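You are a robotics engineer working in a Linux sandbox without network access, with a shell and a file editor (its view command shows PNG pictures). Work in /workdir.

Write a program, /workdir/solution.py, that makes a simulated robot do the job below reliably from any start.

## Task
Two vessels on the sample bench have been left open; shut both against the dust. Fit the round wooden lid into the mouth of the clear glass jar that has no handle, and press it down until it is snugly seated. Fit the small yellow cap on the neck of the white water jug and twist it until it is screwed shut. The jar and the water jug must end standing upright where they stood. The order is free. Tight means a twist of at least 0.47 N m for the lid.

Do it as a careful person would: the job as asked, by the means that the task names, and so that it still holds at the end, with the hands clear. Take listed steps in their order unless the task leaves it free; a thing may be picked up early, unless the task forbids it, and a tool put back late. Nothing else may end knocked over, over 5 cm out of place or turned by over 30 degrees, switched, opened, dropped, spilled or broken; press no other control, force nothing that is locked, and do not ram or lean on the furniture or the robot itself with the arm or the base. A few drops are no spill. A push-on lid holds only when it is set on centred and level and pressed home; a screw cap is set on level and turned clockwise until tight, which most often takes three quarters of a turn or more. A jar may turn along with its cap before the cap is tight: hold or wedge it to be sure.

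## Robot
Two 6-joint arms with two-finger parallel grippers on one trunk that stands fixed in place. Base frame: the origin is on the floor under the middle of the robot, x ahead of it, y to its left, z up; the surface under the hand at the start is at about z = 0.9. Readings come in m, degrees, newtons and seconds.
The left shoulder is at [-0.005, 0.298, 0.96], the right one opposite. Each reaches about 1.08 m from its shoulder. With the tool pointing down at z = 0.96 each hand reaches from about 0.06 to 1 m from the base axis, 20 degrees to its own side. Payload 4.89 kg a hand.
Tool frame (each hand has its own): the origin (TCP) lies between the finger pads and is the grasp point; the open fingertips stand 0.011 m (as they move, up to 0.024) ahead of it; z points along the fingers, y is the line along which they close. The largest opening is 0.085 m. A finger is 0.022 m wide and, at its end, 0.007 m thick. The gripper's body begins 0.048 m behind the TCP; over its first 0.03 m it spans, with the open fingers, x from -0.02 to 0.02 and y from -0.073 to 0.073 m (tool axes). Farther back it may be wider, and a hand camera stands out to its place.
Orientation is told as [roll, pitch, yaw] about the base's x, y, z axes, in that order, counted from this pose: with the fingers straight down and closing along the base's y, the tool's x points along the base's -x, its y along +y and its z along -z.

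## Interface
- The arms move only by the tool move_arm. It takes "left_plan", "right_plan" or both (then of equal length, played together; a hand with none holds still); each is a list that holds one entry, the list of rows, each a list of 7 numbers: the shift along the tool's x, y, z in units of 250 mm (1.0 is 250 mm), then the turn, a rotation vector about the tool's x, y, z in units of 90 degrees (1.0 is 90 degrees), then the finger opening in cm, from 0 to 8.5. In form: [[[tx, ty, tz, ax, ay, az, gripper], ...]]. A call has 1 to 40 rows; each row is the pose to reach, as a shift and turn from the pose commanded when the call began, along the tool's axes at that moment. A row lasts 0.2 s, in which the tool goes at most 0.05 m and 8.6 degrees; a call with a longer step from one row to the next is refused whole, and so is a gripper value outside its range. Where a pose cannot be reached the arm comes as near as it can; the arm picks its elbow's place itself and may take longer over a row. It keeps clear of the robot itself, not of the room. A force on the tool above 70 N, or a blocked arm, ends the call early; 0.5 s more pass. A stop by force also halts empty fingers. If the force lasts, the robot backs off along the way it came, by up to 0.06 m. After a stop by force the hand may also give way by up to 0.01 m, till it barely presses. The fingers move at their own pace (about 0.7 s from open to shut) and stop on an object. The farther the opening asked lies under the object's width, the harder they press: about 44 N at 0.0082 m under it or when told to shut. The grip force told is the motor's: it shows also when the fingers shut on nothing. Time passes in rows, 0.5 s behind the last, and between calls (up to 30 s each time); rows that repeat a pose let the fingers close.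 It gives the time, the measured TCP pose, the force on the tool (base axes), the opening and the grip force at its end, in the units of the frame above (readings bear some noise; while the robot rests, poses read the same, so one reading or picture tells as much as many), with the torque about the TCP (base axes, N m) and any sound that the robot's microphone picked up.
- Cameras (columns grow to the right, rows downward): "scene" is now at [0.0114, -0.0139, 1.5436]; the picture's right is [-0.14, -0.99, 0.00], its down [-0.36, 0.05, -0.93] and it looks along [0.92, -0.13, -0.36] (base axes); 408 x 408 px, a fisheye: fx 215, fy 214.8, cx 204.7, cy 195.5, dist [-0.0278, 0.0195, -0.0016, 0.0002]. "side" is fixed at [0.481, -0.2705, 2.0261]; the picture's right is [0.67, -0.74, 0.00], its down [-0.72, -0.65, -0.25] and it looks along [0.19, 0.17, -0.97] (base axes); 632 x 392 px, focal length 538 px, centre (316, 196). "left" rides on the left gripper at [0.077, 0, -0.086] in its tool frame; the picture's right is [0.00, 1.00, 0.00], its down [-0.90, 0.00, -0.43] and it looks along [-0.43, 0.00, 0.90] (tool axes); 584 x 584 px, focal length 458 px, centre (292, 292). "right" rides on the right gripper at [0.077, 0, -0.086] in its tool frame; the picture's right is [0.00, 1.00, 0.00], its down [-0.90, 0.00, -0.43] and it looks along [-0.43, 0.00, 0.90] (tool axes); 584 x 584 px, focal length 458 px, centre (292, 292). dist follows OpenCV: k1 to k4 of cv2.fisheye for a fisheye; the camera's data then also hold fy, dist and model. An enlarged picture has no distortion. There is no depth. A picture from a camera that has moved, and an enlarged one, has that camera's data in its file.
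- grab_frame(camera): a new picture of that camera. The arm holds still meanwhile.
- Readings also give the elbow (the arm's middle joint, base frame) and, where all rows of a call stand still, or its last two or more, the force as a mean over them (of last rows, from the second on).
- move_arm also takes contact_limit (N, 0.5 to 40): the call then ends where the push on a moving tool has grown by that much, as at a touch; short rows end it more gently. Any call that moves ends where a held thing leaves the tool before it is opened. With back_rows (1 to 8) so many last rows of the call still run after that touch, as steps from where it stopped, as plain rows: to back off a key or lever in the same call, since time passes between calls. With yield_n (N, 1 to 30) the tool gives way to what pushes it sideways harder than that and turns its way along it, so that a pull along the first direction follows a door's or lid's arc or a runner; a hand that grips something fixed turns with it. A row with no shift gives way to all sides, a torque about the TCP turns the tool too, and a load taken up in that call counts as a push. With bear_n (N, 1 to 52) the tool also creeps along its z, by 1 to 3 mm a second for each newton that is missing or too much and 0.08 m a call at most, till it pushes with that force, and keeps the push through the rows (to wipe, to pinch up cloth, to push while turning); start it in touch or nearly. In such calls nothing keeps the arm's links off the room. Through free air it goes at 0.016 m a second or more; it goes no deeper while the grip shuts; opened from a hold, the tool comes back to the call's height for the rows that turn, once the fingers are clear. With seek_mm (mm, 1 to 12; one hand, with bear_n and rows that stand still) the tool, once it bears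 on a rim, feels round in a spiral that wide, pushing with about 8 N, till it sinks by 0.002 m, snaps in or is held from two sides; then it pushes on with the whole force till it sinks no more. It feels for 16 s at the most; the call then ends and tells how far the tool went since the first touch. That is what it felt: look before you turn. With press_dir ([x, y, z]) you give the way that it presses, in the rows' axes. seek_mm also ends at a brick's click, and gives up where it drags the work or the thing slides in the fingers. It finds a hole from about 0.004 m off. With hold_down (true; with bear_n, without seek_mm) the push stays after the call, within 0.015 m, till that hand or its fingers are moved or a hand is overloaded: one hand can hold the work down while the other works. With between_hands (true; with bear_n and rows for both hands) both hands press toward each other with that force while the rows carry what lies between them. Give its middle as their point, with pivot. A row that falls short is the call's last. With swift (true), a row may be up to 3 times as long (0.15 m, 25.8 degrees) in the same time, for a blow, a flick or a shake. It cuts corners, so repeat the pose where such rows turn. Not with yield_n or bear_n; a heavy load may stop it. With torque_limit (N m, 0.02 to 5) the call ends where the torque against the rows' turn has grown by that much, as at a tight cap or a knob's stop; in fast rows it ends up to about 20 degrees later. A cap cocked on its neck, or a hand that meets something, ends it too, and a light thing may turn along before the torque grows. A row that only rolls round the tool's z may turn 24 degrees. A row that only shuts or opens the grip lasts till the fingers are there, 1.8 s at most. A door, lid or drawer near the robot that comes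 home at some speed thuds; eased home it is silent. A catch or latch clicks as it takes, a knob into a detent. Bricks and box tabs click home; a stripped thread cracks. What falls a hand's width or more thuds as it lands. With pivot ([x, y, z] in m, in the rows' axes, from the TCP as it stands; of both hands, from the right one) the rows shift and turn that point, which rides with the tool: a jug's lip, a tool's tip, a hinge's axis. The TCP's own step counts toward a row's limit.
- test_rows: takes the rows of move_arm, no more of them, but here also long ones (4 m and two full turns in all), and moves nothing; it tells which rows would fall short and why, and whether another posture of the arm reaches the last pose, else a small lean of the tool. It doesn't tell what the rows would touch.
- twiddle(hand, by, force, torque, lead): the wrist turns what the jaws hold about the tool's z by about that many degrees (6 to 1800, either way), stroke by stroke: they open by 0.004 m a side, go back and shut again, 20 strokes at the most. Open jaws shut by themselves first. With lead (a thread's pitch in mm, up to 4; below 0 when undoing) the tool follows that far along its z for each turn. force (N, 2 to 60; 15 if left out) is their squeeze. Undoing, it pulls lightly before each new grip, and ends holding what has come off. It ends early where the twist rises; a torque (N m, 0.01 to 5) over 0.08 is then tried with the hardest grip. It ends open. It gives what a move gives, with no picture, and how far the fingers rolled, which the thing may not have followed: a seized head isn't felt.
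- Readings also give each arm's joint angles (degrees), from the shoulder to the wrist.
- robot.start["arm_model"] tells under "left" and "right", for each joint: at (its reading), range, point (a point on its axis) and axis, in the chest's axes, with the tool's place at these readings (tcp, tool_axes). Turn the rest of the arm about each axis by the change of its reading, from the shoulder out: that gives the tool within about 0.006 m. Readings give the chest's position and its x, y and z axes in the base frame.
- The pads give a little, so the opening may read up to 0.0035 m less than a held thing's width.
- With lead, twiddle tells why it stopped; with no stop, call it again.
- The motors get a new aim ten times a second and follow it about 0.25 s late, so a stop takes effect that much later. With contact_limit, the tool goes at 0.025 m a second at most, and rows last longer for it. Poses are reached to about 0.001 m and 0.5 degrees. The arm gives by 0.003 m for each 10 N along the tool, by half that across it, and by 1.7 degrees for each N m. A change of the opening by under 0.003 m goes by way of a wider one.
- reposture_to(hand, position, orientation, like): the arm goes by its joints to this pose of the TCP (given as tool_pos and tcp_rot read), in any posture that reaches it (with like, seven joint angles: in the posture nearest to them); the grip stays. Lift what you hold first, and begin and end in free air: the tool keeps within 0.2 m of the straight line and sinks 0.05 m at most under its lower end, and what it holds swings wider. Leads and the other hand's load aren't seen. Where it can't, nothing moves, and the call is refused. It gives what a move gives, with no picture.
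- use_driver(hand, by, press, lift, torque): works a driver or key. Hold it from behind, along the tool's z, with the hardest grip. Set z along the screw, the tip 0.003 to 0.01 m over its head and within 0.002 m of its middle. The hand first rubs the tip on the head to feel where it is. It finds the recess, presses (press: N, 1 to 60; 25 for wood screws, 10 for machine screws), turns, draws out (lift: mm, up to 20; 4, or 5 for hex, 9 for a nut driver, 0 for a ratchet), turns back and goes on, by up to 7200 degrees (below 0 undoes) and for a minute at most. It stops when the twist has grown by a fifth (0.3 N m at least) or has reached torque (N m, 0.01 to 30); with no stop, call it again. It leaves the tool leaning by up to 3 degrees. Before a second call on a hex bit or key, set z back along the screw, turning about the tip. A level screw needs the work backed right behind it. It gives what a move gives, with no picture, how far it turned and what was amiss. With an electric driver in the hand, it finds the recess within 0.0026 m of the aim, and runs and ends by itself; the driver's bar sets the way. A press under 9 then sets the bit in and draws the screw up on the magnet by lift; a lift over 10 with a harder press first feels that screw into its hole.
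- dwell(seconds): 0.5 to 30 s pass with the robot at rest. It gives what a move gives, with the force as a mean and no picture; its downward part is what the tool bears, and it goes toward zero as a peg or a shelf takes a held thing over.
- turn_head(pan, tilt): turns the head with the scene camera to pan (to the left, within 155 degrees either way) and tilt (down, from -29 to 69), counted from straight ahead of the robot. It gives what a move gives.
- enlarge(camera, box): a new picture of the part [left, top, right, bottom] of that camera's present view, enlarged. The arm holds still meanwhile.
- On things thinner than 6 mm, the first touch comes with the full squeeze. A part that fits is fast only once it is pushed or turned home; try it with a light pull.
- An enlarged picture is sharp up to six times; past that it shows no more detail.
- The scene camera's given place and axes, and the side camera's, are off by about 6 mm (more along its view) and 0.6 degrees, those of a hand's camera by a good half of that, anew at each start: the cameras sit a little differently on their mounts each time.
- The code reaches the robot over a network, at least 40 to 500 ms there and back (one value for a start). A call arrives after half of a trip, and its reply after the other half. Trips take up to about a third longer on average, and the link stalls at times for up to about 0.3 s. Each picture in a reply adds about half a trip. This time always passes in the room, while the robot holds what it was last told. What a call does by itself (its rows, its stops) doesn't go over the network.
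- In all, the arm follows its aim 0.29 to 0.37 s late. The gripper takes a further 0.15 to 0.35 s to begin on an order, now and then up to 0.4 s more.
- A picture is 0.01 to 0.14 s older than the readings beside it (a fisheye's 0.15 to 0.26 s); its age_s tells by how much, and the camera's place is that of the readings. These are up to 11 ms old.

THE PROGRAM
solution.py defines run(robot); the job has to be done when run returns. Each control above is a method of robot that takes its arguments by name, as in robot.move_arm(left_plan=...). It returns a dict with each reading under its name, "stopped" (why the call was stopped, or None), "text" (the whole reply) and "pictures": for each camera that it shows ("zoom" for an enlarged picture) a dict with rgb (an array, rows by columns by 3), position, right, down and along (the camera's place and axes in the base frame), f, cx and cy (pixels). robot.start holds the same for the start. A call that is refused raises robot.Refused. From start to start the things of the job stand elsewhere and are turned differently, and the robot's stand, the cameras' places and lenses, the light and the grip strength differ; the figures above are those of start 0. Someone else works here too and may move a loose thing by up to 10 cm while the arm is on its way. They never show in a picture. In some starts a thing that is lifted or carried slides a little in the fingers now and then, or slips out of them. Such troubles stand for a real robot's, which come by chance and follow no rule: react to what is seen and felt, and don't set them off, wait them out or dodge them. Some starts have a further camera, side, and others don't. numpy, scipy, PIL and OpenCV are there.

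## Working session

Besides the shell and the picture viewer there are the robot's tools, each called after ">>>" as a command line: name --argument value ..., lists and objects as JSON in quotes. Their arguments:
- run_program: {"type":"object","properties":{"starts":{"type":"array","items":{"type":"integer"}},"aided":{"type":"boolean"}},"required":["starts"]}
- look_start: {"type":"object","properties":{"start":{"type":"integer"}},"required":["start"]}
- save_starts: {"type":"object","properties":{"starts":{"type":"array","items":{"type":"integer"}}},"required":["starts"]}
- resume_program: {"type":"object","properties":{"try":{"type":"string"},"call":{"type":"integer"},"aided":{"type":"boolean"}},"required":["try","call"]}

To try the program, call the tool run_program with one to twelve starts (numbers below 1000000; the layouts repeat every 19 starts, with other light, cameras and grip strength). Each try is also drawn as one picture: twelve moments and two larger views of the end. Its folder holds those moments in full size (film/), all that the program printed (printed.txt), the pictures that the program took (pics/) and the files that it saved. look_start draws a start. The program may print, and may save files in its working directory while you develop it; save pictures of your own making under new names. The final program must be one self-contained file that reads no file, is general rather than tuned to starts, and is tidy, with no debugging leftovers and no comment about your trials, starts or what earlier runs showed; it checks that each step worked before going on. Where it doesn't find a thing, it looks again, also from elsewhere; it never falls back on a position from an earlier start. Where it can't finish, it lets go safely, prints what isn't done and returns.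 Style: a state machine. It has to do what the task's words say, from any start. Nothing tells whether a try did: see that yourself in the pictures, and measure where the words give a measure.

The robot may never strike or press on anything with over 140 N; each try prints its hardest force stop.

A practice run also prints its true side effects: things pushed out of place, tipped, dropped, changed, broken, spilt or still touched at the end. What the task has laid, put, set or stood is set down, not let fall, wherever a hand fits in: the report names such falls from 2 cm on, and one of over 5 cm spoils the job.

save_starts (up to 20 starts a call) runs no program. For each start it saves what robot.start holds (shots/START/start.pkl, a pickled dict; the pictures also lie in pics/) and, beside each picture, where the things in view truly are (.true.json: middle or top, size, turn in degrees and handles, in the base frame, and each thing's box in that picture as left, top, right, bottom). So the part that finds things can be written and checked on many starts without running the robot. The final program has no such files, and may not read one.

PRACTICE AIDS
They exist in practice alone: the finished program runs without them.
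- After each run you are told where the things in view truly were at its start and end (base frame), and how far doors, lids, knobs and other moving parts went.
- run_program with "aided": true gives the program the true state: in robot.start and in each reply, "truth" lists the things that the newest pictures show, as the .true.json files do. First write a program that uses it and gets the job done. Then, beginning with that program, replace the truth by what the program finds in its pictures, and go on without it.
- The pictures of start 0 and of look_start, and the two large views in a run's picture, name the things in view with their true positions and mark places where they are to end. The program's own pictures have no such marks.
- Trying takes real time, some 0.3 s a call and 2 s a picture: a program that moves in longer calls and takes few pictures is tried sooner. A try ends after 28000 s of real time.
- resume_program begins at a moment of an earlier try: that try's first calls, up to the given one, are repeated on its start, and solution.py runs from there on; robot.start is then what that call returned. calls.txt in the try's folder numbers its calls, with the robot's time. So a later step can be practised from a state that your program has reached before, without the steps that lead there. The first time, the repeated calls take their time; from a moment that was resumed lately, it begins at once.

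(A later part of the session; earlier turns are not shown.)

```bash
cd /workdir && sed -n 330,800p solution.py
```

```text
def calibrate(cameras, views):
    """Finds each camera's mounting error, such that all views agree on the bench's grain."""
    matches = grain_matches(views)
    spread = np.array([0.003] * 3 + [0.006] * 3)

    def misfit(scaled):
        for camera, error in zip(cameras, scaled.reshape(-1, 6)):
            camera.error = error * spread
        gaps = [(a.on_bench(in_a) - b.on_bench(in_b))[:, :2].ravel() for a, in_a, b, in_b in matches]
        return np.concatenate([gap / 0.001 for gap in gaps] + [scaled])

    scaled = np.zeros(6 * len(cameras))
    for loss in ("soft_l1", "cauchy"):
        scaled = least_squares(misfit, scaled, loss=loss).x
    misfit(scaled)


# ---------------------------------------------------------------- finding things

class Round:
    """An upright round thing: its radius at the foot and at the top, and the colour that sets it off."""

    def __init__(self, radii, heights, colour, contrast):
        self.radii, self.heights, self.colour, self.contrast = radii, heights, colour, contrast

    def outline(self, view, places, count):
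        """Points of the silhouette at each place, the level directions out of it, and which of them count."""
        (r0, r1), (z0, z1) = self.radii, self.heights
        towards = view.place[:2] - places
        facing = np.arctan2(towards[:, 1], towards[:, 0])[:, None]
        widened = r0 + (r1 - r0) * (view.place[2] - z0) / (z1 - z0)
        grazing = np.arccos(np.minimum(widened / (np.linalg.norm(towards, axis=1) + 1e-9), 1))[:, None]
        around = np.linspace(-np.pi, np.pi, count, endpoint=False)[None]
        rises = np.linspace(0.05, 0.95, int(count * (z1 - z0) / (2 * np.pi * r1)))[None]
        ones = np.ones_like(grazing)
        angle = facing + np.hstack([around * ones, grazing + 0 * rises, -grazing + 0 * rises])
        rise = np.hstack([abs(around) >= grazing, rises * ones, rises * ones])
        counts = np.hstack([around * ones < 9, (grazing > 0.3) & (rises > 0), (grazing > 0.3) & (rises > 0)])
        outward = np.dstack([np.cos(angle), np.sin(angle), 0 * angle])
        points = outward * (r0 + (r1 - r0) * rise)[..., None]
        points[..., :2] += places[:, None]
        points[..., 2] = z0 + (z1 - z0) * rise
        return points, outward, counts

    def evidence(self, views, places, margin):
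        """For each place, how plainly the views show this thing's silhouette there (1 at best)."""
        total, weight = np.zeros(len(places)), np.zeros(len(places))
        for view in views:
            points, outward, counts = self.outline(view, places, 24)
            colour = cv2.GaussianBlur(self.colour(view).astype(np.float32), (0, 0), 1.2)
            inner, outer = view.project(points - margin * outward), view.project(points + margin * outward)
            counts = counts & (sample(view.open, inner) * sample(view.open, outer) > 0.9)
            step = np.clip((sample(colour, inner) - sample(colour, outer)) / self.contrast, -1, 1)
            total += (step * counts).mean(axis=1)
            weight += counts.mean(axis=1)
        return total / np.maximum(weight + 0.1 * len(views), 0.8)

    def peaks(self, views, margin, near=None, reach=0.0):
        """The likeliest places, best first, on the whole bench or within reach of near."""
        grid = bench_grid(1.25 * min(margin, 0.008))[..., :2]
        inside = np.linalg.norm(grid - near[:2], axis=2) <= reach if near is not None else np.ones(grid.shape[:2], bool)
        evidence = np.full(inside.shape, -1.0)
        parts = np.array_split(grid[inside], inside.sum() // 4000 + 1)
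        evidence[inside] = np.concatenate([self.evidence(views, part, margin) for part in parts])
        tops = inside & (evidence == ndimage.maximum_filter(evidence, 5))
        return grid[tops][np.argsort(-evidence[tops])[:12]]

    def search(self, views, near=None, reach=0.0):
        """The likeliest place and its evidence."""
        places = self.peaks(views, 0.004 if near is None else 0.0024, near, reach)
        around = box(range(-3, 4), range(-3, 4), (0,))[:, :2]
        for step, margin in ((0.002, 0.002), (0.0007, 0.0015)):
            trials = places[:, None] + step * around
            evidence = self.evidence(views, trials.reshape(-1, 2), margin).reshape(len(places), -1)
            places = trials[np.arange(len(places)), evidence.argmax(axis=1)]
        return places[evidence.max(axis=1).argmax()], evidence.max()

    def refine(self, views, place):
        """The place at which the silhouette lies best on the edges in the views."""
        place = np.array(place[:2], float)
        colours = [self.colour(view).astype(np.float32) for view in views]
        for span in (0.004, 0.0025):
            offsets = np.linspace(-span, span, 21)
            rows, shifts = [], []
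            for view, colour in zip(views, colours):
                points, outward, counts = (a[0] for a in self.outline(view, place[None], 120))
                pixels = view.project(points[:, None] + offsets[:, None] * outward[:, None])
                fall = -np.gradient(ndimage.uniform_filter1d(sample(colour, pixels), 3, axis=0), axis=1)
                peak = fall[:, 1:-1].argmax(axis=1) + 1
                index = np.arange(len(peak))
                before, most, after = (fall[index, peak + k] for k in (-1, 0, 1))
                good = (counts & (sample(view.open, pixels).min(axis=1) > 0.9) & (most >= np.maximum(before, after))
                        & (most > 0.05 * self.contrast))
                shifts.append((offsets[peak] + vertex(before, most, after) * span / 10)[good])
                rows.append(np.column_stack([outward[:, :2], np.ones(len(peak))])[good])
            rows, shifts = np.vstack(rows), np.concatenate(shifts)
            fit = least_squares(lambda p: np.append(rows @ p - shifts * 1000, p * [0.3, 0.3, 1]), np.zeros(3),
                                loss="cauchy", f_scale=0.6)
            place += fit.x[:2] / 1000
        return place


class Mouth(Round):
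    """The water jug's open mouth: a level ring on top of white plastic."""

    def outline(self, view, places, count):
        outward = circle(count) * np.ones((len(places), 1, 1))
        points = outward * self.radii[1] + np.column_stack([places, np.full(len(places), self.heights[1])])[:, None]
        return points, outward, np.ones(points.shape[:2], bool)

    def evidence(self, views, places, margin):
        plastic, weight = np.zeros(len(places)), np.full(len(places), 1e-6)
        for view in views:
            rim, outward, _ = self.outline(view, places, 8)
            pixels = view.project(np.hstack([rim - 0.025 * UP, rim - 0.004 * outward]))
            plastic += sample(view.white() * view.open, pixels).sum(axis=1)
            weight += sample(view.open, pixels).sum(axis=1)
        return super().evidence(views, places, margin) * np.minimum(1.2 * plastic / weight, 1) ** 2


class Drum:
    """A round thing that may lie any way up: its radius, its height and its colour."""

    WAYS = circle(24)[:, :2]

    def __init__(self, radius, height, colour):
        self.radius, self.colour = radius, colour
        self.rims = drum((0, 0), radius, -height / 2, height / 2)[::2]

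    def maps(self, views, margin):
        """Each view, its colour blurred by about this margin on the bench, and the margin in pixels."""
        spans = [margin * view.camera.focal / (view.place[2] - BENCH) for view in views]
        return [(view, cv2.GaussianBlur(self.colour(view).astype(np.float32), (0, 0), 0.7 * span), span)
                for view, span in zip(views, spans)]

    def blobs(self, views):
        """The middles of the few places that the most views show in this colour."""
        cells = bench_grid(0.012)[:, :, None] + np.arange(0.012, 0.23, 0.018)[:, None] * UP
        total, weight = np.zeros(cells.shape[:3]), np.full(cells.shape[:3], 1.5)
        for view, colour, _ in self.maps(views, self.radius / 2):
            pixels = view.project(cells)
            total += sample(colour * view.open, pixels)
            weight += sample(view.open, pixels)
        share = total / weight
        tops = share == ndimage.maximum_filter(share, 9)
        return cells[tops][np.argsort(-share[tops])[:3]]

    def evidence(self, maps, middles, turns):
        """For each middle and turn, how plainly the views show the silhouette (1 at best)."""
        points = middles[:, None] + self.rims @ turns.as_matrix().transpose(0, 2, 1)
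        total, weight = np.zeros(len(middles)), np.zeros(len(middles))
        for view, colour, span in maps:
            pixels = view.project(points)
            edge = np.take_along_axis(pixels, (pixels @ self.WAYS.T).argmax(axis=1)[..., None], axis=1)
            inner, outer = edge - span * self.WAYS, edge + span * self.WAYS
            counts = sample(view.open, inner) * sample(view.open, outer) > 0.9
            total += ((sample(colour, inner) - sample(colour, outer)) * counts).mean(axis=1) / 0.7
            weight += counts.mean(axis=1)
        return total / np.maximum(weight + 0.1 * len(maps), 0.8)

    def fit(self, stages, middle, tilt):
        """Draws swarms of poses, each round the best ones of the last; gives the evidence, the middle and the axis."""
        random = np.random.default_rng(0)
        spread = np.array([0.01, 0.01, 0.01, 0.35, 0.35])
        best = np.array([[*middle, *tilt]])
        for maps, scale in zip(stages, (1, 0.3, 0.1)):
            for step in range(8):
                wider = random.normal(size=(200, 5)) * spread * scale * 0.6**step
                swarm = np.vstack([best, best[random.integers(len(best), size=200)] + wider])
                turns = Rotation.from_rotvec(np.pad(swarm[:, 3:], ((0, 0), (0, 1))))
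                evidence = self.evidence(maps, swarm[:, :3], turns)
                best = swarm[np.argsort(-evidence)[:12]]
        axis = turns[evidence.argmax()].apply(UP)
        return evidence.max(), best[0, :3], axis * np.copysign(1, axis[2])

    def search(self, views):
        stages = [self.maps(views, margin) for margin in (0.008, 0.004, 0.002)]
        starts = itertools.product(self.blobs(views), ((0, 0), (1.3, 0), (0, 1.3)))
        return max((self.fit(stages, middle, tilt) for middle, tilt in starts), key=lambda fit: fit[0])


def lid_at(foot):
    return Round((LID_RADIUS,) * 2, (foot + PLUG_HEIGHT, foot + LID_HEIGHT), View.lid_colour, 0.6)


def cap_at(foot):
    return Round((CAP_RADIUS - 0.001,) * 2, (foot, foot + CAP_HEIGHT - 0.001), View.yellow, 0.6)


def upside_down(view, foot):
    """Whether the cap with this foot shows its hollow: a dark ring within a bright rim."""
    rings = foot + CAP_HEIGHT * UP + np.arange(0.015, 0.0236, 0.0005)[:, None, None] * circle(36)
    brightness = np.median(sample(np.log(view.plain[..., 0] + 6), view.project(rings)), axis=1)
    return brightness[-6:].max() - brightness[:-5].min() > 0.15


JAR = Round((JAR_RADIUS - 0.001,) * 2, (BENCH, JAR_TOP), View.shade, 0.08)
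MEASURING_JUG = Round((0.0505, 0.0585), (BENCH, BENCH + 0.144), View.shade, 0.08)
JUG = Round((0.055, 0.04), (BENCH + 0.02, BENCH + 0.16), View.white, 0.6)
MOUTH = Mouth((MOUTH_RADIUS,) * 2, (MOUTH_TOP,) * 2, View.hollow, 0.15)
LID = Drum(LID_RADIUS - 0.0005, LID_HEIGHT - PLUG_HEIGHT, View.lid_colour)
CAP = Drum(CAP_RADIUS - 0.001, CAP_HEIGHT - 0.001, View.yellow)


class Grip:
    """How the cap sits in the fingers: its foot in the tool's frame, and the hand's lean at which it is level."""

    BODY = drum((0, 0), CAP_RADIUS - 0.001, 0, CAP_HEIGHT)

    def __init__(self, view, foot):
        """Starts from a view of the gripped cap while its foot still stands at a known point of the bench."""
        self.foot, self.lean = view.pose.local(foot) * [1, 0, 1], -view.pose.angles[1]
        self.seen = self.fit(view, self.fit(view, np.append(self.foot * 1000, self.lean)))
        view.camera.place[1] -= self.seen[1] / 1000
        self.seen[1] = 0

    def pixels(self, view, state):
        """Where the cap shows, for a state of its foot (in mm) and the lean."""
        holding = Pose.putting(state[:3] / 1000, np.zeros(3), 0, state[3], SHUT)
        return view.project(view.pose.point(holding.local(self.BODY)))

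    def fit(self, view, guess):
        """The state at which the cap's silhouette lies best on the edge of the yellow."""
        ways, outline = circle(72)[:, :2], self.pixels(view, guess)
        middle = outline.mean(axis=0)
        radii = ((outline - middle) @ ways.T).max(axis=0)[:, None] + np.arange(-30, 30)
        rays = middle + radii[..., None] * ways[:, None]

        def slope(image, blur):
            return ndimage.gaussian_filter1d(sample(image, rays), blur, axis=1, order=1)

        roughly = slope(np.clip(view.warm - view.red, 0, 1), 1.5).argmin(axis=1)[:, None]
        sharpness = np.hypot(slope(view.plain[..., 1], 1), 2.7 * slope(view.plain[..., 2], 1))
        edge = rays[np.arange(len(rays)), (sharpness * (abs(np.arange(60) - roughly) <= 5)).argmax(axis=1)]

        def misfit(state):
            outside = edge @ ways.T - (self.pixels(view, state) @ ways.T).max(axis=0)
            return np.append(outside.max(axis=1), (state - guess) / (3, 3, 3, 5))

        return least_squares(misfit, guess, loss="cauchy", f_scale=1.5).x

    def follow(self, view):
        """Takes in how far the cap has slid, and leaves the cap out of the view."""
        slid = (self.fit(view, self.fit(view, self.seen)) - self.seen) * [1, 0, 1, 1]
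        if (abs(slid) > (2, 2, 2, 4)).any():
            self.seen, self.foot, self.lean = self.seen + slid, self.foot + slid[:3] / 1000, self.lean + slid[3]
        view.hide(view.pose.point(self.holding((0, 0), 0, 0).local(drum((0, 0), CAP_RADIUS, 0, CAP_HEIGHT))))

    def holding(self, place, foot, yaw):
        """The pose that holds the cap level, with its foot at this place and height."""
        return Pose.putting(self.foot, at(place, foot), yaw, self.lean, SHUT)


class Room:
    """Where the things of the job stand, and how near a hand would come to them and to the other clutter."""

    STEP = 0.008
    BULK = {"jar": ((0.051, LID_SEAT + LID_HEIGHT),), "measuring jug": ((0.066, BENCH + 0.145),),
            "jug": ((0.058, BENCH + 0.17), (0.026, CAP_SEAT + CAP_HEIGHT)),
            "lid": ((LID_RADIUS, BENCH + LID_HEIGHT),), "cap": ((CAP_RADIUS, BENCH + CAP_HEIGHT),)}

    def __init__(self, views, places):
        """Clutter may stand wherever no view sees the bare bench past it."""
        self.places = places
        grid = bench_grid(self.STEP)
        self.origin = grid[0, 0] + self.STEP / 2 * UP
        cells = grid[:, :, None] + np.arange(self.STEP / 2, 0.3, self.STEP)[:, None] * UP
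        bare, seen = np.zeros(cells.shape[:3]), np.zeros(cells.shape[:3])
        for view in views:
            pixels = view.project(cells)
            bare += sample(cv2.morphologyEx(view.wood(), cv2.MORPH_CLOSE, np.ones((9, 9))), pixels)
            seen += sample(view.open, pixels)
        plain = ndimage.binary_opening(bare[..., 0] > np.maximum(0.75 * seen[..., 0], 0.5), np.ones((5, 5)))
        labels = ndimage.label(plain)[0]
        largest = labels == np.bincount(labels[plain], minlength=1).argmax()
        bench = cv2.fillConvexPoly(np.zeros(plain.shape, np.uint8), cv2.convexHull(np.argwhere(largest)[:, ::-1]), 1)
        self.to_edge = ndimage.distance_transform_edt(np.pad(bench, 1))[1:-1, 1:-1] * self.STEP
        cluttered = self.to_edge > 2.5 * self.STEP
        for name, place in places.items():
            cluttered &= np.linalg.norm(grid[..., :2] - place, axis=2) > self.BULK[name][0][0] + 0.012
        filled = np.cumprod(bare < 0.15 * seen + 0.4, axis=2) * cluttered[..., None] > 0
        self.to_any = (ndimage.distance_transform_edt(~filled) - 0.5) * self.STEP
        filled[..., int(0.1 / self.STEP):] = False
        self.to_low = (ndimage.distance_transform_edt(~filled) - 0.5) * self.STEP

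    def look_up(self, field, points):
        return ndimage.map_coordinates(field, ((points - self.origin) / self.STEP).T[:field.ndim], order=1, mode="nearest")

    def inland(self, place):
        """How far a place lies from the bench's edge."""
        return self.look_up(self.to_edge, at(place, BENCH)[None])[0]

    def clearance(self, points, radii=0.0, but=()):
        """The distance to what surely stands there, and to what may: tall clutter, and the measuring jug's handle."""
        def to_cylinder(place, radius, top):
            out, above = np.linalg.norm(points[:, :2] - place, axis=1) - radius, points[:, 2] - top
            return np.where(np.maximum(out, above) > 0, np.hypot(np.maximum(out, 0), np.maximum(above, 0)),
                            np.maximum(out, above))

        sure, maybe = [self.look_up(self.to_low, points)], [self.look_up(self.to_any, points)]
        for name, place in self.places.items():
            if name not in but:
                sure += [to_cylinder(place, *size) for size in self.BULK[name]]
        if "measuring jug" in self.places:
            maybe.append(to_cylinder(self.places["measuring jug"], 0.105, BENCH + 0.13))
        return (np.array(sure) - radii).min(), (np.array(maybe) - radii).min()

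    def ease(self, poses, but=()):
        """How freely the hands fit at these poses: below 0 they do not, and at 1 they have ample room."""
        if not within_reach(poses):
            return -1.0
        sure, maybe = np.min([self.clearance(*Arm(hand, pose).spheres(), but) for hand, pose in poses.items()], axis=0)
        if len(poses) == 2:
            sure = min(sure, gap_between(poses))
        return min(sure - 0.004, 0.02) / 0.02 * (0.85 + 0.15 * np.clip(maybe / 0.02, -1, 1))


# ---------------------------------------------------------------- moving

REST = {hand: Pose((0.36, 0.36 * SIDE[hand], BENCH + 0.34), (0, 0, 0), OPEN) for hand in HANDS}


class Arms:
    """Moves the hands through poses in the base frame, and takes their pictures."""

    GIVE = np.array([0.0003, 0.0003, 0.0005])
    ROWS_A_CALL = 24

    def __init__(self, robot):
        self.robot, self.readings = robot, robot.start
        self.aim = {hand: self.pose(hand).opened(OPEN) for hand in HANDS}
        self.cameras = {hand: Camera(robot.start["pictures"][hand], self.pose(hand)) for hand in HANDS}
        for hand in HANDS:
            balance(self.look(hand, robot.start), robot.start["pictures"][hand]["rgb"])

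    def pose(self, hand):
        roll, pitch, yaw = self.readings[hand + "_tcp_rot"]
        middle = -25 * SIDE[hand]
        angles = (roll, pitch, (yaw - middle + 180) % 360 - 180 + middle)
        return Pose(self.readings[hand + "_tool_pos"], angles, self.readings[hand + "_width"])

    def force(self, hand):
        return np.array(self.readings[hand + "_contact_force"])

    def torque(self, hand, pivot):
        """The torque on the hand about a point of the tool."""
        return self.readings[hand + "_ft_torque"] - np.cross(self.pose(hand).axes @ pivot, self.force(hand))

    def look(self, hand, reply=None):
        reply = reply or self.robot.grab_frame(camera=hand)
        view = View(self.cameras[hand], self.pose(hand), reply["pictures"][hand]["rgb"])
        other = HANDS[hand == "left"]
        points = Arm(other, self.pose(other)).hand_points()
        if ((points - view.place) @ view.axes[2]).min() > 0.02:
            view.hide(points)
        return view

    def move(self, *stations, step=0.04, turn=7.0, rest=0, **options):
        """Goes straight from station to station (each a pose by hand); tells whether the way was cut short."""
        rows, last = [], {hand: self.aim[hand] for hand in stations[0]}
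        for station in stations:
            count = int(np.ceil(max(max(np.linalg.norm(pose.place - last[hand].place) / step,
                                        abs(pose.angles - last[hand].angles).sum() / turn, 1)
                                    for hand, pose in station.items())))
            rows += [{hand: last[hand].towards(pose, k / count) for hand, pose in station.items()}
                     for k in range(1, count + 1)]
            last = station
        calls = [rows[k:k + self.ROWS_A_CALL] for k in range(0, len(rows), self.ROWS_A_CALL)]
        calls[-1] += [last] * rest
        for call in calls:
            plans = {hand + "_plan": [[self.row(self.aim[hand], row[hand]) for row in call]] for hand in last}
            self.readings = self.robot.move_arm(**plans, **options)
            self.aim.update(call[-1])
            if self.readings["stopped"] or not all(self.arrived(hand) for hand in last):
                for hand in last:
                    self.aim[hand] = self.pose(hand).shifted(-self.force(hand) * self.GIVE).opened(call[-1][hand].opening)
                return True
        for hand in last:
            if np.linalg.norm(self.force(hand)) < 2:
                self.aim[hand] = self.pose(hand).towards(self.aim[hand], 0.5)
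        return False

    @staticmethod
    def row(start, pose):
        turn = Rotation.from_matrix(start.axes.T @ pose.axes).as_rotvec(degrees=True)
        return [float(value) for value in (*start.local(pose.place) / 0.25, *turn / 90, pose.opening * 100)]

    def arrived(self, hand):
        pose, aim, load = self.pose(hand), self.aim[hand], np.linalg.norm(self.force(hand))
        return (np.linalg.norm(pose.place - aim.place) < 0.008 + 0.001 * load
                and abs(pose.angles - aim.angles).max() < 2.5 + 0.2 * load)

    def go(self, *stations, **options):
        if self.move(*stations, **options):
            raise Trouble("a hand was stopped on its way")

    def touch(self, station, limit=3.0):
        """Feels its way to the station; tells whether it met something."""
        return self.move(station, step=0.0015, contact_limit=limit)

    def rise(self, hands, z=TRAVEL_HEIGHT):
        """Straight up, or as near to that as the arm reaches; a stop for a thing left behind is passed over."""
        for _ in range(3):
            station = {hand: self.aim[hand].raised(z) for hand in hands if self.aim[hand].place[2] < z - 0.005}
            for hand in station:
                for _ in range(15):
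                    if not Arm(hand, station[hand]).reaches:
                        station[hand] = station[hand].shifted(-0.01 * heading(Arm.bearing(hand, station[hand].place)))
            if not station or not self.move(station, step=0.03):
                return
        raise Trouble("a hand could not be raised")

    def way_to(self, station):
        """The first of some ways to a station that is in reach and keeps the arms apart, if there is one."""
        start = {hand: self.aim[hand] for hand in station}
        turned = {hand: Pose(start[hand].place, pose.angles, pose.opening) for hand, pose in station.items()}
        shifted = {hand: Pose(pose.place, start[hand].angles, pose.opening) for hand, pose in station.items()}
        drawn_in = {hand: Pose((0.42, 0.24 * SIDE[hand], TRAVEL_HEIGHT + 0.04), pose.angles, pose.opening)
                    for hand, pose in shifted.items()}
        spun = {hand: Pose(drawn_in[hand].place, pose.angles, pose.opening) for hand, pose in station.items()}
        for way in ([station], [turned, station], [shifted, station], [drawn_in, spun, station]):
            passed = [{hand: a[hand].towards(b[hand], share) for hand in station}
                      for a, b in zip([start] + way, way) for share in np.linspace(0.1, 1, 10)]
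            if all(within_reach(poses) and gap_between({**self.aim, **poses}) > 0.015 for poses in passed):
                return way
        return None

    def travel(self, station):
        """Goes to a station over the things on the bench; where both hands cannot go at once, they take turns."""
        self.rise(station)
        way = self.way_to(station)
        if way or len(station) == 1:
            self.go(*way or [station])
        else:
            for hand, poses in (("right", REST), ("left", station), ("right", station)):
                self.travel({hand: poses[hand]})

    def adjust(self, hand, pivot, shift, turn=(0, 0, 0), rate=5.0, rest=3):
        """A small shift and a small turn about a point of the tool."""
        pose = self.aim[hand].turned(pivot, turn).shifted(np.clip(shift, -0.012, 0.012))
        return self.move({hand: pose}, step=0.004, turn=rate, rest=rest)

    def bear(self, hand, pivot, force, turn=0.0):
        """Works towards a plumb push of this force, while turning clockwise about a point of the tool."""
        return self.adjust(hand, pivot, (self.force(hand) - force * UP) * self.GIVE, (0, 0, -turn))

    def unload(self, hand):
        for _ in range(6):
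            if self.force(hand)[2] > 4:
                self.bear(hand, np.zeros(3), max(self.force(hand)[2] - 20, 0))

    def feel_in(self, hand):
        """Lets the robot feel round a rim, bearing straight down, till what the hand holds sinks over it."""
        aim = self.aim[hand]
        self.readings = self.robot.move_arm(**{hand + "_plan": [[self.row(aim, aim)] * 3]}, bear_n=8, seek_mm=7,
                                            press_dir=[float(value) for value in -UP @ aim.axes])
        self.aim[hand] = self.pose(hand).opened(aim.opening)

    def set_opening(self, hands, opening):
        self.move({hand: self.aim[hand].opened(opening) for hand in hands}, rest=3)


def stance_at(place, z, axis, slope=0.0, roll=0.0):
    """Two hands face to face: the point between their fingertips, the heading and the slope of the line from the
    right hand to the left one, and their roll about that line."""
    return np.array([place[0], place[1], z, axis, slope, roll])


def lifted(stance, z=CARRY_HEIGHT):
    return stance_at(stance, z, *stance[3:])
```

```bash
cd /workdir && sed -n 800,1230p solution.py
```

```text
def clasping(stance, opening, gap=0.008, skew=0.0):
    """Both hands' poses at a stance, their fingertips this gap away from the lid's edge and this far out of line."""
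    axis, slope, roll = stance[3:]
    corner = np.array([-FINGER_HALF_WIDTH, 0, fingertip(opening)])
    line = np.cos(np.radians(slope)) * heading(axis) + np.sin(np.radians(slope)) * UP
    out = (np.sqrt(LID_RADIUS**2 - opening**2 / 4) + gap) * line + skew * heading(axis + 90)
    poses = {}
    for hand, side in SIDE.items():
        tilt = Rotation.from_euler("yxy", (-Clasp.LEAN, -side * roll, side * slope), degrees=True)
        pose = Pose(stance[:3] + side * out, tilt.as_euler("xyz", degrees=True) + (0, 0, axis - 90 - 90 * side), opening)
        poses[hand] = pose.shifted(-pose.axes @ corner)
    return poses


class Clasp:
    """Holds the lid between both hands' fingertips with an even squeeze, and knows where to set it down."""

    LEAN, SQUEEZE = 13.5, 20

    def __init__(self, arms, stance, opening):
        """Lowers the hands from above to either side of the lid."""
        self.arms, self.stance, self.opening = arms, stance, opening
        self.gap, self.skew, self.rest = 0.007, 0.0, None
        arms.go(self.poses(lifted(stance, stance[2] + 0.02)), contact_limit=4)
        arms.go(self.poses(stance), step=0.003, contact_limit=4)

    def poses(self, stance):
        return clasping(stance, self.opening, self.gap, self.skew)

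    def push(self):
        """The squeeze along the line between the hands, and the shear across it."""
        force = (self.arms.force("left") - self.arms.force("right")) / 2
        return force @ heading(self.stance[3]), force @ heading(self.stance[3] + 90)

    def load(self):
        """How hard the lid bears on what is under it."""
        return sum(self.arms.force(hand)[2] for hand in HANDS)

    def close(self):
        self.gap = -0.003
        for _ in range(10):
            self.move(self.stance, step=0.002)
            squeeze, shear = self.push()
            if abs(squeeze - self.SQUEEZE) < 3 and abs(shear) < 1.5:
                return
        if squeeze < self.SQUEEZE / 2:
            raise Trouble("the lid was not felt between the hands")

    def move(self, stance, step=0.01):
        """Goes straight to a stance, and trims the hold for the next move; tells whether it was stopped."""
        way = np.linspace(self.stance, stance, int(abs(stance - self.stance)[3:] @ (0.5, 0.5, 0.25)) + 2)
        stopped = self.arms.move(*map(self.poses, way[1:]), step=step, turn=12, rest=3)
        self.stance = min(np.linspace(self.stance, stance, 100), key=self.distance) if stopped else stance
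        squeeze, shear = self.push()
        self.gap = max(self.gap + np.clip(0.00025 * (squeeze - self.SQUEEZE), -0.002, 0.002), -0.013)
        self.skew = np.clip(self.skew + 0.00015 * shear, -0.003, 0.003)
        return stopped

    def distance(self, stance):
        return sum(np.linalg.norm(pose.place - self.arms.pose(hand).place) for hand, pose in self.poses(stance).items())

    def carry(self, stance, step=0.01):
        stopped = self.move(stance, step)
        if self.push()[0] < 3:
            self.rest = None
            raise Trouble("the lid slipped from the hands")
        if stopped:
            raise Trouble("the hands were stopped while they carried the lid")

    def lower(self, stance):
        """Goes down in small steps, from a little above a stance, till the lid bears."""
        for z in stance[2] + np.arange(0.008, -0.011, -0.002):
            if self.move(lifted(stance, z)) or self.load() > 3:
                return

    def set_down(self):
        if apart(self.stance, self.rest) > 0.015:
            self.move(lifted(self.stance, max(self.stance[2], CARRY_HEIGHT)))
            self.move(lifted(self.rest))
        self.lower(self.rest)

    def release(self):
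        """Draws the hands apart; the stop that comes as the lid leaves them is passed over."""
        self.gap, self.rest = 0.008, None
        for _ in range(2):
            if not self.arms.move(self.poses(self.stance), step=0.003, rest=2):
                return


# ---------------------------------------------------------------- the job

LID_OPENING, LID_GRIP, FLIP_TILT = 0.05, 0.017, 60
LID_AXES, CROSS_AXES = np.arange(-10, 200, 2.5), sorted(range(0, 181, 15), key=lambda axis: abs(axis - 90))
CAP_OPENING = 0.062
RUN_DOWN_FORCE, SNUG = 18, 0.17
TWIST_FORCE, TWIST_OPENING, TIGHT = 62, 0.036, 0.55
TIPPING_LEANS = (-55, 35)


def rolling_over(place, axis, roll):
    """The stances that roll an upturned lid, held tilted by the hands' roll, over its edge from this place on."""
    corners = np.array([(0.05, 0.014), (0.05, -0.0025), (0.046, -0.011)])
    way, rolled = [], at(place, 0)
    for turn in range(FLIP_TILT, 181, 10):
        height = (corners @ heading(turn)[1::-1]).max()
        way.append(stance_at(rolled, BENCH + height, axis, 0, np.interp(turn, (80, 130), (roll, 0))))
        rolled = rolled + np.sign(roll) * height * np.radians(10) * heading(axis - 90)
    return way


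def around_cap(place, foot, yaw, lean, opening=CAP_OPENING):
    """The right hand with its pads beside the cap and the fingertips just above its lower edge."""
    grip = foot + 0.003 + FINGER_HALF_WIDTH * abs(np.sin(np.radians(lean))) + 0.007 * np.cos(np.radians(lean))
    return Pose.putting(np.array([0, 0, fingertip(2 * CAP_RADIUS) - 0.007]), at(place, grip), yaw, lean, opening)


def around_tipped_cap(place, yaw, lean):
    """The right hand round a cap that lies on its side, a quarter turn from holding it flat at this lean."""
    flat = around_cap(place, BENCH, yaw, lean)
    middle = flat.local(at(place, BENCH + CAP_HEIGHT / 2))
    return flat.turned(middle, (0, 90 * np.sign(lean), 0)).shifted((CAP_RADIUS - CAP_HEIGHT / 2) * UP)


def lowest_edge(opening, lean):
    """The point of the tool that is midway between where the fingertips meet a level top."""
    return np.array([FINGER_HALF_WIDTH * np.sign(lean), 0, fingertip(opening)])


def looking_at(hand, target, yaw, distance):
    """The steepest pose in reach that has the target in the clear part of the hand camera's picture."""
    for lean in range(-10, 45, 5):
        pose = Pose.putting(np.array([0.077 - 0.3 * distance, 0, 0.954 * distance - 0.086]), target, yaw, lean, OPEN)
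        pose = pose.raised(TRAVEL_HEIGHT + 0.02)
        if Arm(hand, pose).reaches:
            break
    return pose


class Job:
    """The state machine: each state does one step, checks it, and returns the next state."""

    ROUNDS, PATIENCE = 8, 6
    VESSEL = {"lid": "jar", "cap": "jug"}
    SURVEY = ({"left": Pose((0.42, 0.14, BENCH + 0.37), (0, -8, 0), OPEN),
               "right": Pose((0.54, -0.22, BENCH + 0.38), (0, -14, 0), OPEN)},
              {"left": Pose((0.54, 0.15, BENCH + 0.37), (0, 20, 55), OPEN),
               "right": Pose((0.57, -0.22, BENCH + 0.38), (0, 15, -55), OPEN)},
              {"left": Pose((0.53, 0.28, BENCH + 0.37), (0, 0, -75), OPEN),
               "right": Pose((0.6, -0.31, BENCH + 0.37), (0, 0, 75), OPEN)})
    ELSEWHERE = ({"left": (0.5, 0.35), "right": (0.5, -0.1)}, {"left": (0.5, 0.05), "right": (0.55, -0.42)},
                 {"left": (0.78, 0.15), "right": (0.8, -0.4)}, {"left": (0.65, 0.35), "right": (0.8, -0.1)})

    def __init__(self, robot):
        self.arms = Arms(robot)
        self.views = [self.arms.look(hand, robot.start) for hand in HANDS]
        self.room, self.unvisited = None, []
        self.task, self.patience = "lid", self.PATIENCE
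        self.rounds = dict.fromkeys(self.VESSEL, self.ROUNDS)
        self.done, self.troubles = set(), {}
        self.lid_height = self.lid_up = self.axis = self.clasp = None
        self.cap_foot = self.cap_axis = self.resting_place = None
        self.yaw = self.lean = self.grip = self.upside_down = self.neck_confirmed = None
        self.given_up, self.grip_force, self.best_twists = [], 35.0, []

    def run(self):
        state = self.survey
        while state:
            try:
                state = state()
            except (Trouble, self.arms.robot.Refused) as trouble:
                state = self.note(trouble)
        for task, vessel in self.VESSEL.items():
            print(f"The {vessel} is shut." if task in self.done else
                  f"Not done: the {vessel} is not shut with its {task}; {self.troubles.get(task, 'it was not tried')}.")

    def again(self, state, why):
        """Goes back to an earlier state, so long as this has not happened too often in the round."""
        self.patience -= 1
        if self.patience < 0:
            raise Trouble(why)
        return state

    def note(self, trouble):
        """A trouble ends the present task's round; the state that clears up after it follows."""
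        self.troubles[self.task] = str(trouble)
        self.rounds[self.task] -= 1
        return self.let_go if self.rounds[self.task] > -3 else None

    def open_tasks(self):
        return [task for task, rounds in self.rounds.items() if task not in self.done and rounds > 0]

    def missing(self, task):
        return [name for name in (task, self.VESSEL[task]) if name not in self.room.places]

    def next_task(self):
        if not self.open_tasks():
            return self.retire
        self.task, self.patience = self.open_tasks()[0], self.PATIENCE
        if self.missing(self.task):
            self.rounds[self.task] -= self.rounds[self.task] // 2
            raise Trouble(f"the {self.missing(self.task)[0]} was not found")
        return self.judge_lid if self.task == "lid" else self.judge_cap

    def retire(self):
        self.arms.travel(REST)

    def let_go(self):
        """Sets down whatever is held, and lifts the hands clear."""
        clasp, self.clasp = self.clasp, None
        if clasp and clasp.rest is not None:
            clasp.set_down()
        if clasp:
            self.given_up.append(clasp.stance[3])
            clasp.release()
        if self.resting_place and self.arms.pose("right").opening > CAP_RADIUS:
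            self.set_cap_down()
        self.resting_place = None
        for hand in HANDS:
            self.arms.unload(hand)
        if self.arms.aim["right"].opening == SHUT and self.arms.pose("right").opening > 0.01:
            self.arms.set_opening(["right"], CAP_OPENING)
        self.arms.rise(HANDS)
        return self.survey if self.open_tasks() else self.retire

    # ------------------------------------------------------------ looking round

    def survey(self):
        self.views = [] if self.room else self.views
        for station in self.SURVEY:
            self.arms.travel(station)
            self.views += [self.arms.look(hand) for hand in HANDS]
        if not self.room:
            calibrate(list(self.arms.cameras.values()), self.views)
        self.unvisited = list(self.ELSEWHERE)
        return self.find_things

    def look_elsewhere(self):
        self.arms.travel({hand: looking_at(hand, at(place, BENCH), Arm.bearing(hand, np.array(place)), 0.45)
                          for hand, place in self.unvisited.pop(0).items()})
        self.views += [self.arms.look(hand) for hand in HANDS]
        return self.find_things

    def find_things(self):
        glasses = {}
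        for name, shape in (("jar", JAR), ("measuring jug", MEASURING_JUG)):
            place, evidence = shape.search(self.views)
            if evidence > 0.4:
                glasses[name] = (evidence, shape.refine(self.views, place))
        places = {"lid": self.find_lid(self.views), "cap": self.find_cap(self.views)}
        if places["lid"] is not None and self.lid_height > JAR_TOP:
            glasses["jar"] = (1.0, places["lid"])
        if len(glasses) == 2 and apart(*(place for _, place in glasses.values())) < 0.08:
            del glasses[min(glasses, key=lambda name: glasses[name][0])]
        places.update({name: place for name, (_, place) in glasses.items()})
        self.room = Room(self.views, {name: place for name, place in places.items() if place is not None})
        self.find_jug()
        if self.unvisited and any(self.missing(task) for task in self.open_tasks()):
            return self.look_elsewhere
        return self.next_task

    def find_lid(self, views):
        """Takes in how the lid lies, and gives its place if the views show it."""
        evidence, middle, up = LID.search(views)
        if evidence < 0.52:
            return None
        self.lid_height, self.lid_up = middle[2], up if middle[2] > BENCH + LID_GRIP + 0.004 else UP
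        return middle[:2]

    def find_cap(self, views):
        """Takes in how the cap lies, and gives its place if the views show it."""
        evidence, middle, axis = CAP.search(views)
        if evidence < 0.5:
            return None
        foot = middle[2] - CAP_HEIGHT / 2
        self.cap_foot, self.cap_axis = foot if foot > BENCH + 0.006 else BENCH, axis
        return middle[:2]

    def find_jug(self):
        """Looks closely at each white thing in turn, till one has the jug's mouth or the cap on top."""
        self.arms.travel({"left": REST["left"]})
        for guess in [place for place in JUG.peaks(self.views, 0.03) if self.room.inland(place) > 0][:4]:
            close = self.look_closely(at(guess, MOUTH_TOP - 0.02))
            place, evidence = MOUTH.search(close, guess, 0.13)
            cap = self.find_cap(self.views + close)
            places = {**self.room.places, **({} if cap is None else {"cap": cap})}
            if cap is not None and apart(cap, guess) < 0.13 and self.cap_foot > CAP_SEAT - 0.007 and evidence < 0.6:
                places["jug"] = cap
            elif evidence > 0.45:
                places["jug"] = MOUTH.refine(close, place)
            if "jug" in places:
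                self.room = Room(self.views + close, places)
                return

    def look_closely(self, target, holding=False):
        """Two views from above with the right hand, which may be holding the cap."""
        views = []
        for aside in (-30, 30):
            pose = looking_at("right", target, Arm.bearing("right", target) + aside, 0.28)
            self.arms.travel({"right": pose.opened(SHUT if holding else OPEN)})
            views.append(self.look_past_cap() if holding else self.arms.look("right"))
        return views

    def spot(self, name, shape, views):
        """Finds a thing again near its last place; tells how far it has moved."""
        before = self.room.places[name]
        near, far = (shape.search(views, before, reach) for reach in (0.004, 0.13))
        place, evidence = near if near[1] > 0.88 * far[1] else far
        if evidence < 0.35:
            raise Trouble(f"the {name} was not seen near its place")
        self.room.places[name] = shape.refine(views, place)
        return apart(before, self.room.places[name])

    def still_there(self, name, shape, views):
        place = self.room.places[name]
        return shape.search(views, place, 0.004)[1] > max(0.75 * shape.search(views, place, 0.13)[1], 0.3)

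    # ------------------------------------------------------------ the lid

    def judge_lid(self):
        """Chooses the next step by how the lid lies."""
        if self.lid_height < BENCH + LID_HEIGHT / 2:
            return self.flip_lid
        if self.lid_height < BENCH + LID_GRIP + 0.004:
            return self.reach_for_lid
        if abs(self.lid_height - LID_SEAT - LID_GRIP) < 0.004 and self.lid_up[2] > np.cos(np.radians(8)):
            return self.press_lid
        return self.fetch_lid

    def clasp_ease(self, stance, opening):
        if not within_reach(clasping(lifted(stance, CARRY_HEIGHT + 0.01), opening)):
            return -1.0
        return self.room.ease(clasping(stance, opening), ["lid", "jar"] if stance[2] > JAR_TOP else ["lid"])

    def lid_axes(self, place, foot):
        """The ease of holding the lid level at this place and height, by axis; less where a hold was given up."""
        return {axis: self.clasp_ease(stance_at(place, foot + LID_GRIP, axis), LID_OPENING)
                * 0.7 ** sum(abs(axis - old) < 4 for old in self.given_up) for axis in LID_AXES}

    def hands_over_lid(self, stance, opening):
        """Brings both hands over the lid and looks; tells whether it lies as it did."""
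        before, up = at(self.room.places["lid"], self.lid_height), self.lid_up
        self.arms.travel(clasping(lifted(stance, max(CARRY_HEIGHT + 0.01, stance[2] + 0.08)), opening))
        place = self.find_lid([self.arms.look(hand) for hand in HANDS])
        if place is None:
            raise Trouble("the lid was not seen near its place")
        self.room.places["lid"] = place
        return np.linalg.norm(at(place, self.lid_height) - before) < 0.005 and np.linalg.norm(self.lid_up - up) < 0.1

    def over_lid(self, foot, *places):
        """The hand that best puts its shut fingertips on the lid's middle at these places, the fingertips, its poses."""
        options = []
        for hand, lean, aside in itertools.product(HANDS, (0, 15, 30), range(-90, 91, 15)):
            tips, yaw = lowest_edge(SHUT, lean), Arm.bearing(hand, places[0]) + aside
            poses = [Pose.putting(tips, at(place, foot + LID_HEIGHT), yaw, lean, SHUT) for place in places]
            ease = min(self.room.ease({hand: pose}, ["lid" if foot == BENCH else "jar"]) for pose in poses)
            if ease > 0 and within_reach({hand: poses[0].raised(TRAVEL_HEIGHT)}):
                options.append((ease - lean / 100 - abs(aside) / 1000, hand, tips, poses))
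        if not options:
            raise Trouble("there is no room for a hand over the lid")
        return max(options, key=lambda option: option[0])[1:]

    def hover_alone(self, hand, pose):
        other = HANDS[hand == "left"]
        self.arms.travel({other: REST[other]})
        self.arms.travel({hand: pose.raised(TRAVEL_HEIGHT)})

    def touch_top(self, hand, pose):
        """Lowers the fingertips onto a top that should lie at this pose; tells how much higher it lies."""
        self.arms.go({hand: pose.shifted(0.016 * UP)}, contact_limit=4)
        if not self.arms.touch({hand: pose.shifted(-0.01 * UP)}):
            raise Trouble(f"the {self.task} was not felt under the fingertips")
        return self.arms.pose(hand).place[2] - pose.place[2]

    def reach_for_lid(self):
        places = self.room.places
        eases, at_jar = self.lid_axes(places["lid"], BENCH), self.lid_axes(places["jar"], LID_SEAT)
        self.axis = max(eases, key=lambda axis: eases[axis] + 0.1 * at_jar[axis])
        if eases[self.axis] < 0.1:
            return self.again(self.slide_lid, "there is no room for both hands at the lid")
        if not self.hands_over_lid(stance_at(places["lid"], BENCH + LID_GRIP, self.axis), LID_OPENING):
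            return self.again(self.judge_lid, "the lid kept moving")
        return self.grasp_lid

    def slide_lid(self):
        """Draws the lid along the bench under one hand's fingertips, to where both hands fit round it."""
        arms, room, lid = self.arms, self.room, self.room.places["lid"]
        targets = []
        for distance, way in itertools.product((0.025, 0.05, 0.08, 0.12), circle(12)):
            path = at(lid, BENCH + 0.012) + np.linspace(0.25, 1, 6)[:, None] * distance * way
            if room.inland(path[-1]) > LID_RADIUS + 0.02 and room.clearance(path, LID_RADIUS, ["lid"])[0] > 0.003:
                targets.append((max(self.lid_axes(path[-1], BENCH).values()), distance, path[-1, :2]))
        ease, _, target = max(targets, key=lambda target: target[0] - 3 * target[1], default=(0, 0, lid))
        if ease < 0.2:
            raise Trouble("there is no room for both hands near the lid")
        hand, tips, (start, end) = self.over_lid(BENCH, lid, target)
        self.hover_alone(hand, start)
        if self.spot("lid", lid_at(BENCH), [arms.look(hand)]) > 0.008:
            return self.judge_lid
        self.touch_top(hand, start)
        arms.bear(hand, tips, 8)
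        arms.go({hand: arms.aim[hand].shifted(end.place - start.place)}, step=0.004, contact_limit=14)
        arms.rise([hand])
        self.spot("lid", lid_at(BENCH), [arms.look(hand)])
        return self.judge_lid

    def grasp_lid(self):
        arms, stance = self.arms, stance_at(self.room.places["lid"], BENCH + LID_GRIP, self.axis)
        arms.go(clasping(lifted(stance, stance[2] + 0.07), LID_OPENING), contact_limit=4)
        views = [arms.look(hand) for hand in HANDS]
        if not self.still_there("lid", lid_at(BENCH), views) and not self.hands_over_lid(stance, LID_OPENING):
            return self.again(self.judge_lid, "the lid kept moving")
        self.clasp = Clasp(arms, stance, LID_OPENING)
        self.clasp.close()
        self.clasp.rest = stance
        self.clasp.carry(lifted(stance))
        return self.hover_lid

    def hover_lid(self):
        arms, clasp, jar = self.arms, self.clasp, self.room.places["jar"]
        eases = self.lid_axes(jar, LID_SEAT)
        axis = max(eases, key=lambda axis: eases[axis] - abs(axis - clasp.stance[3]) / 300)
        if eases[axis] < 0:
            raise Trouble("there is no room for both hands at the jar")
        for z in (CARRY_HEIGHT, JAR_TOP + LID_GRIP + 0.012):
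            clasp.carry(stance_at(jar, z, axis))
            views = [arms.look(hand) for hand in HANDS]
            for view in views:
                view.hide(drum(clasp.stance, LID_RADIUS, z - LID_GRIP, z - LID_GRIP + LID_HEIGHT))
            if self.spot("jar", JAR, views) > 0.006:
```

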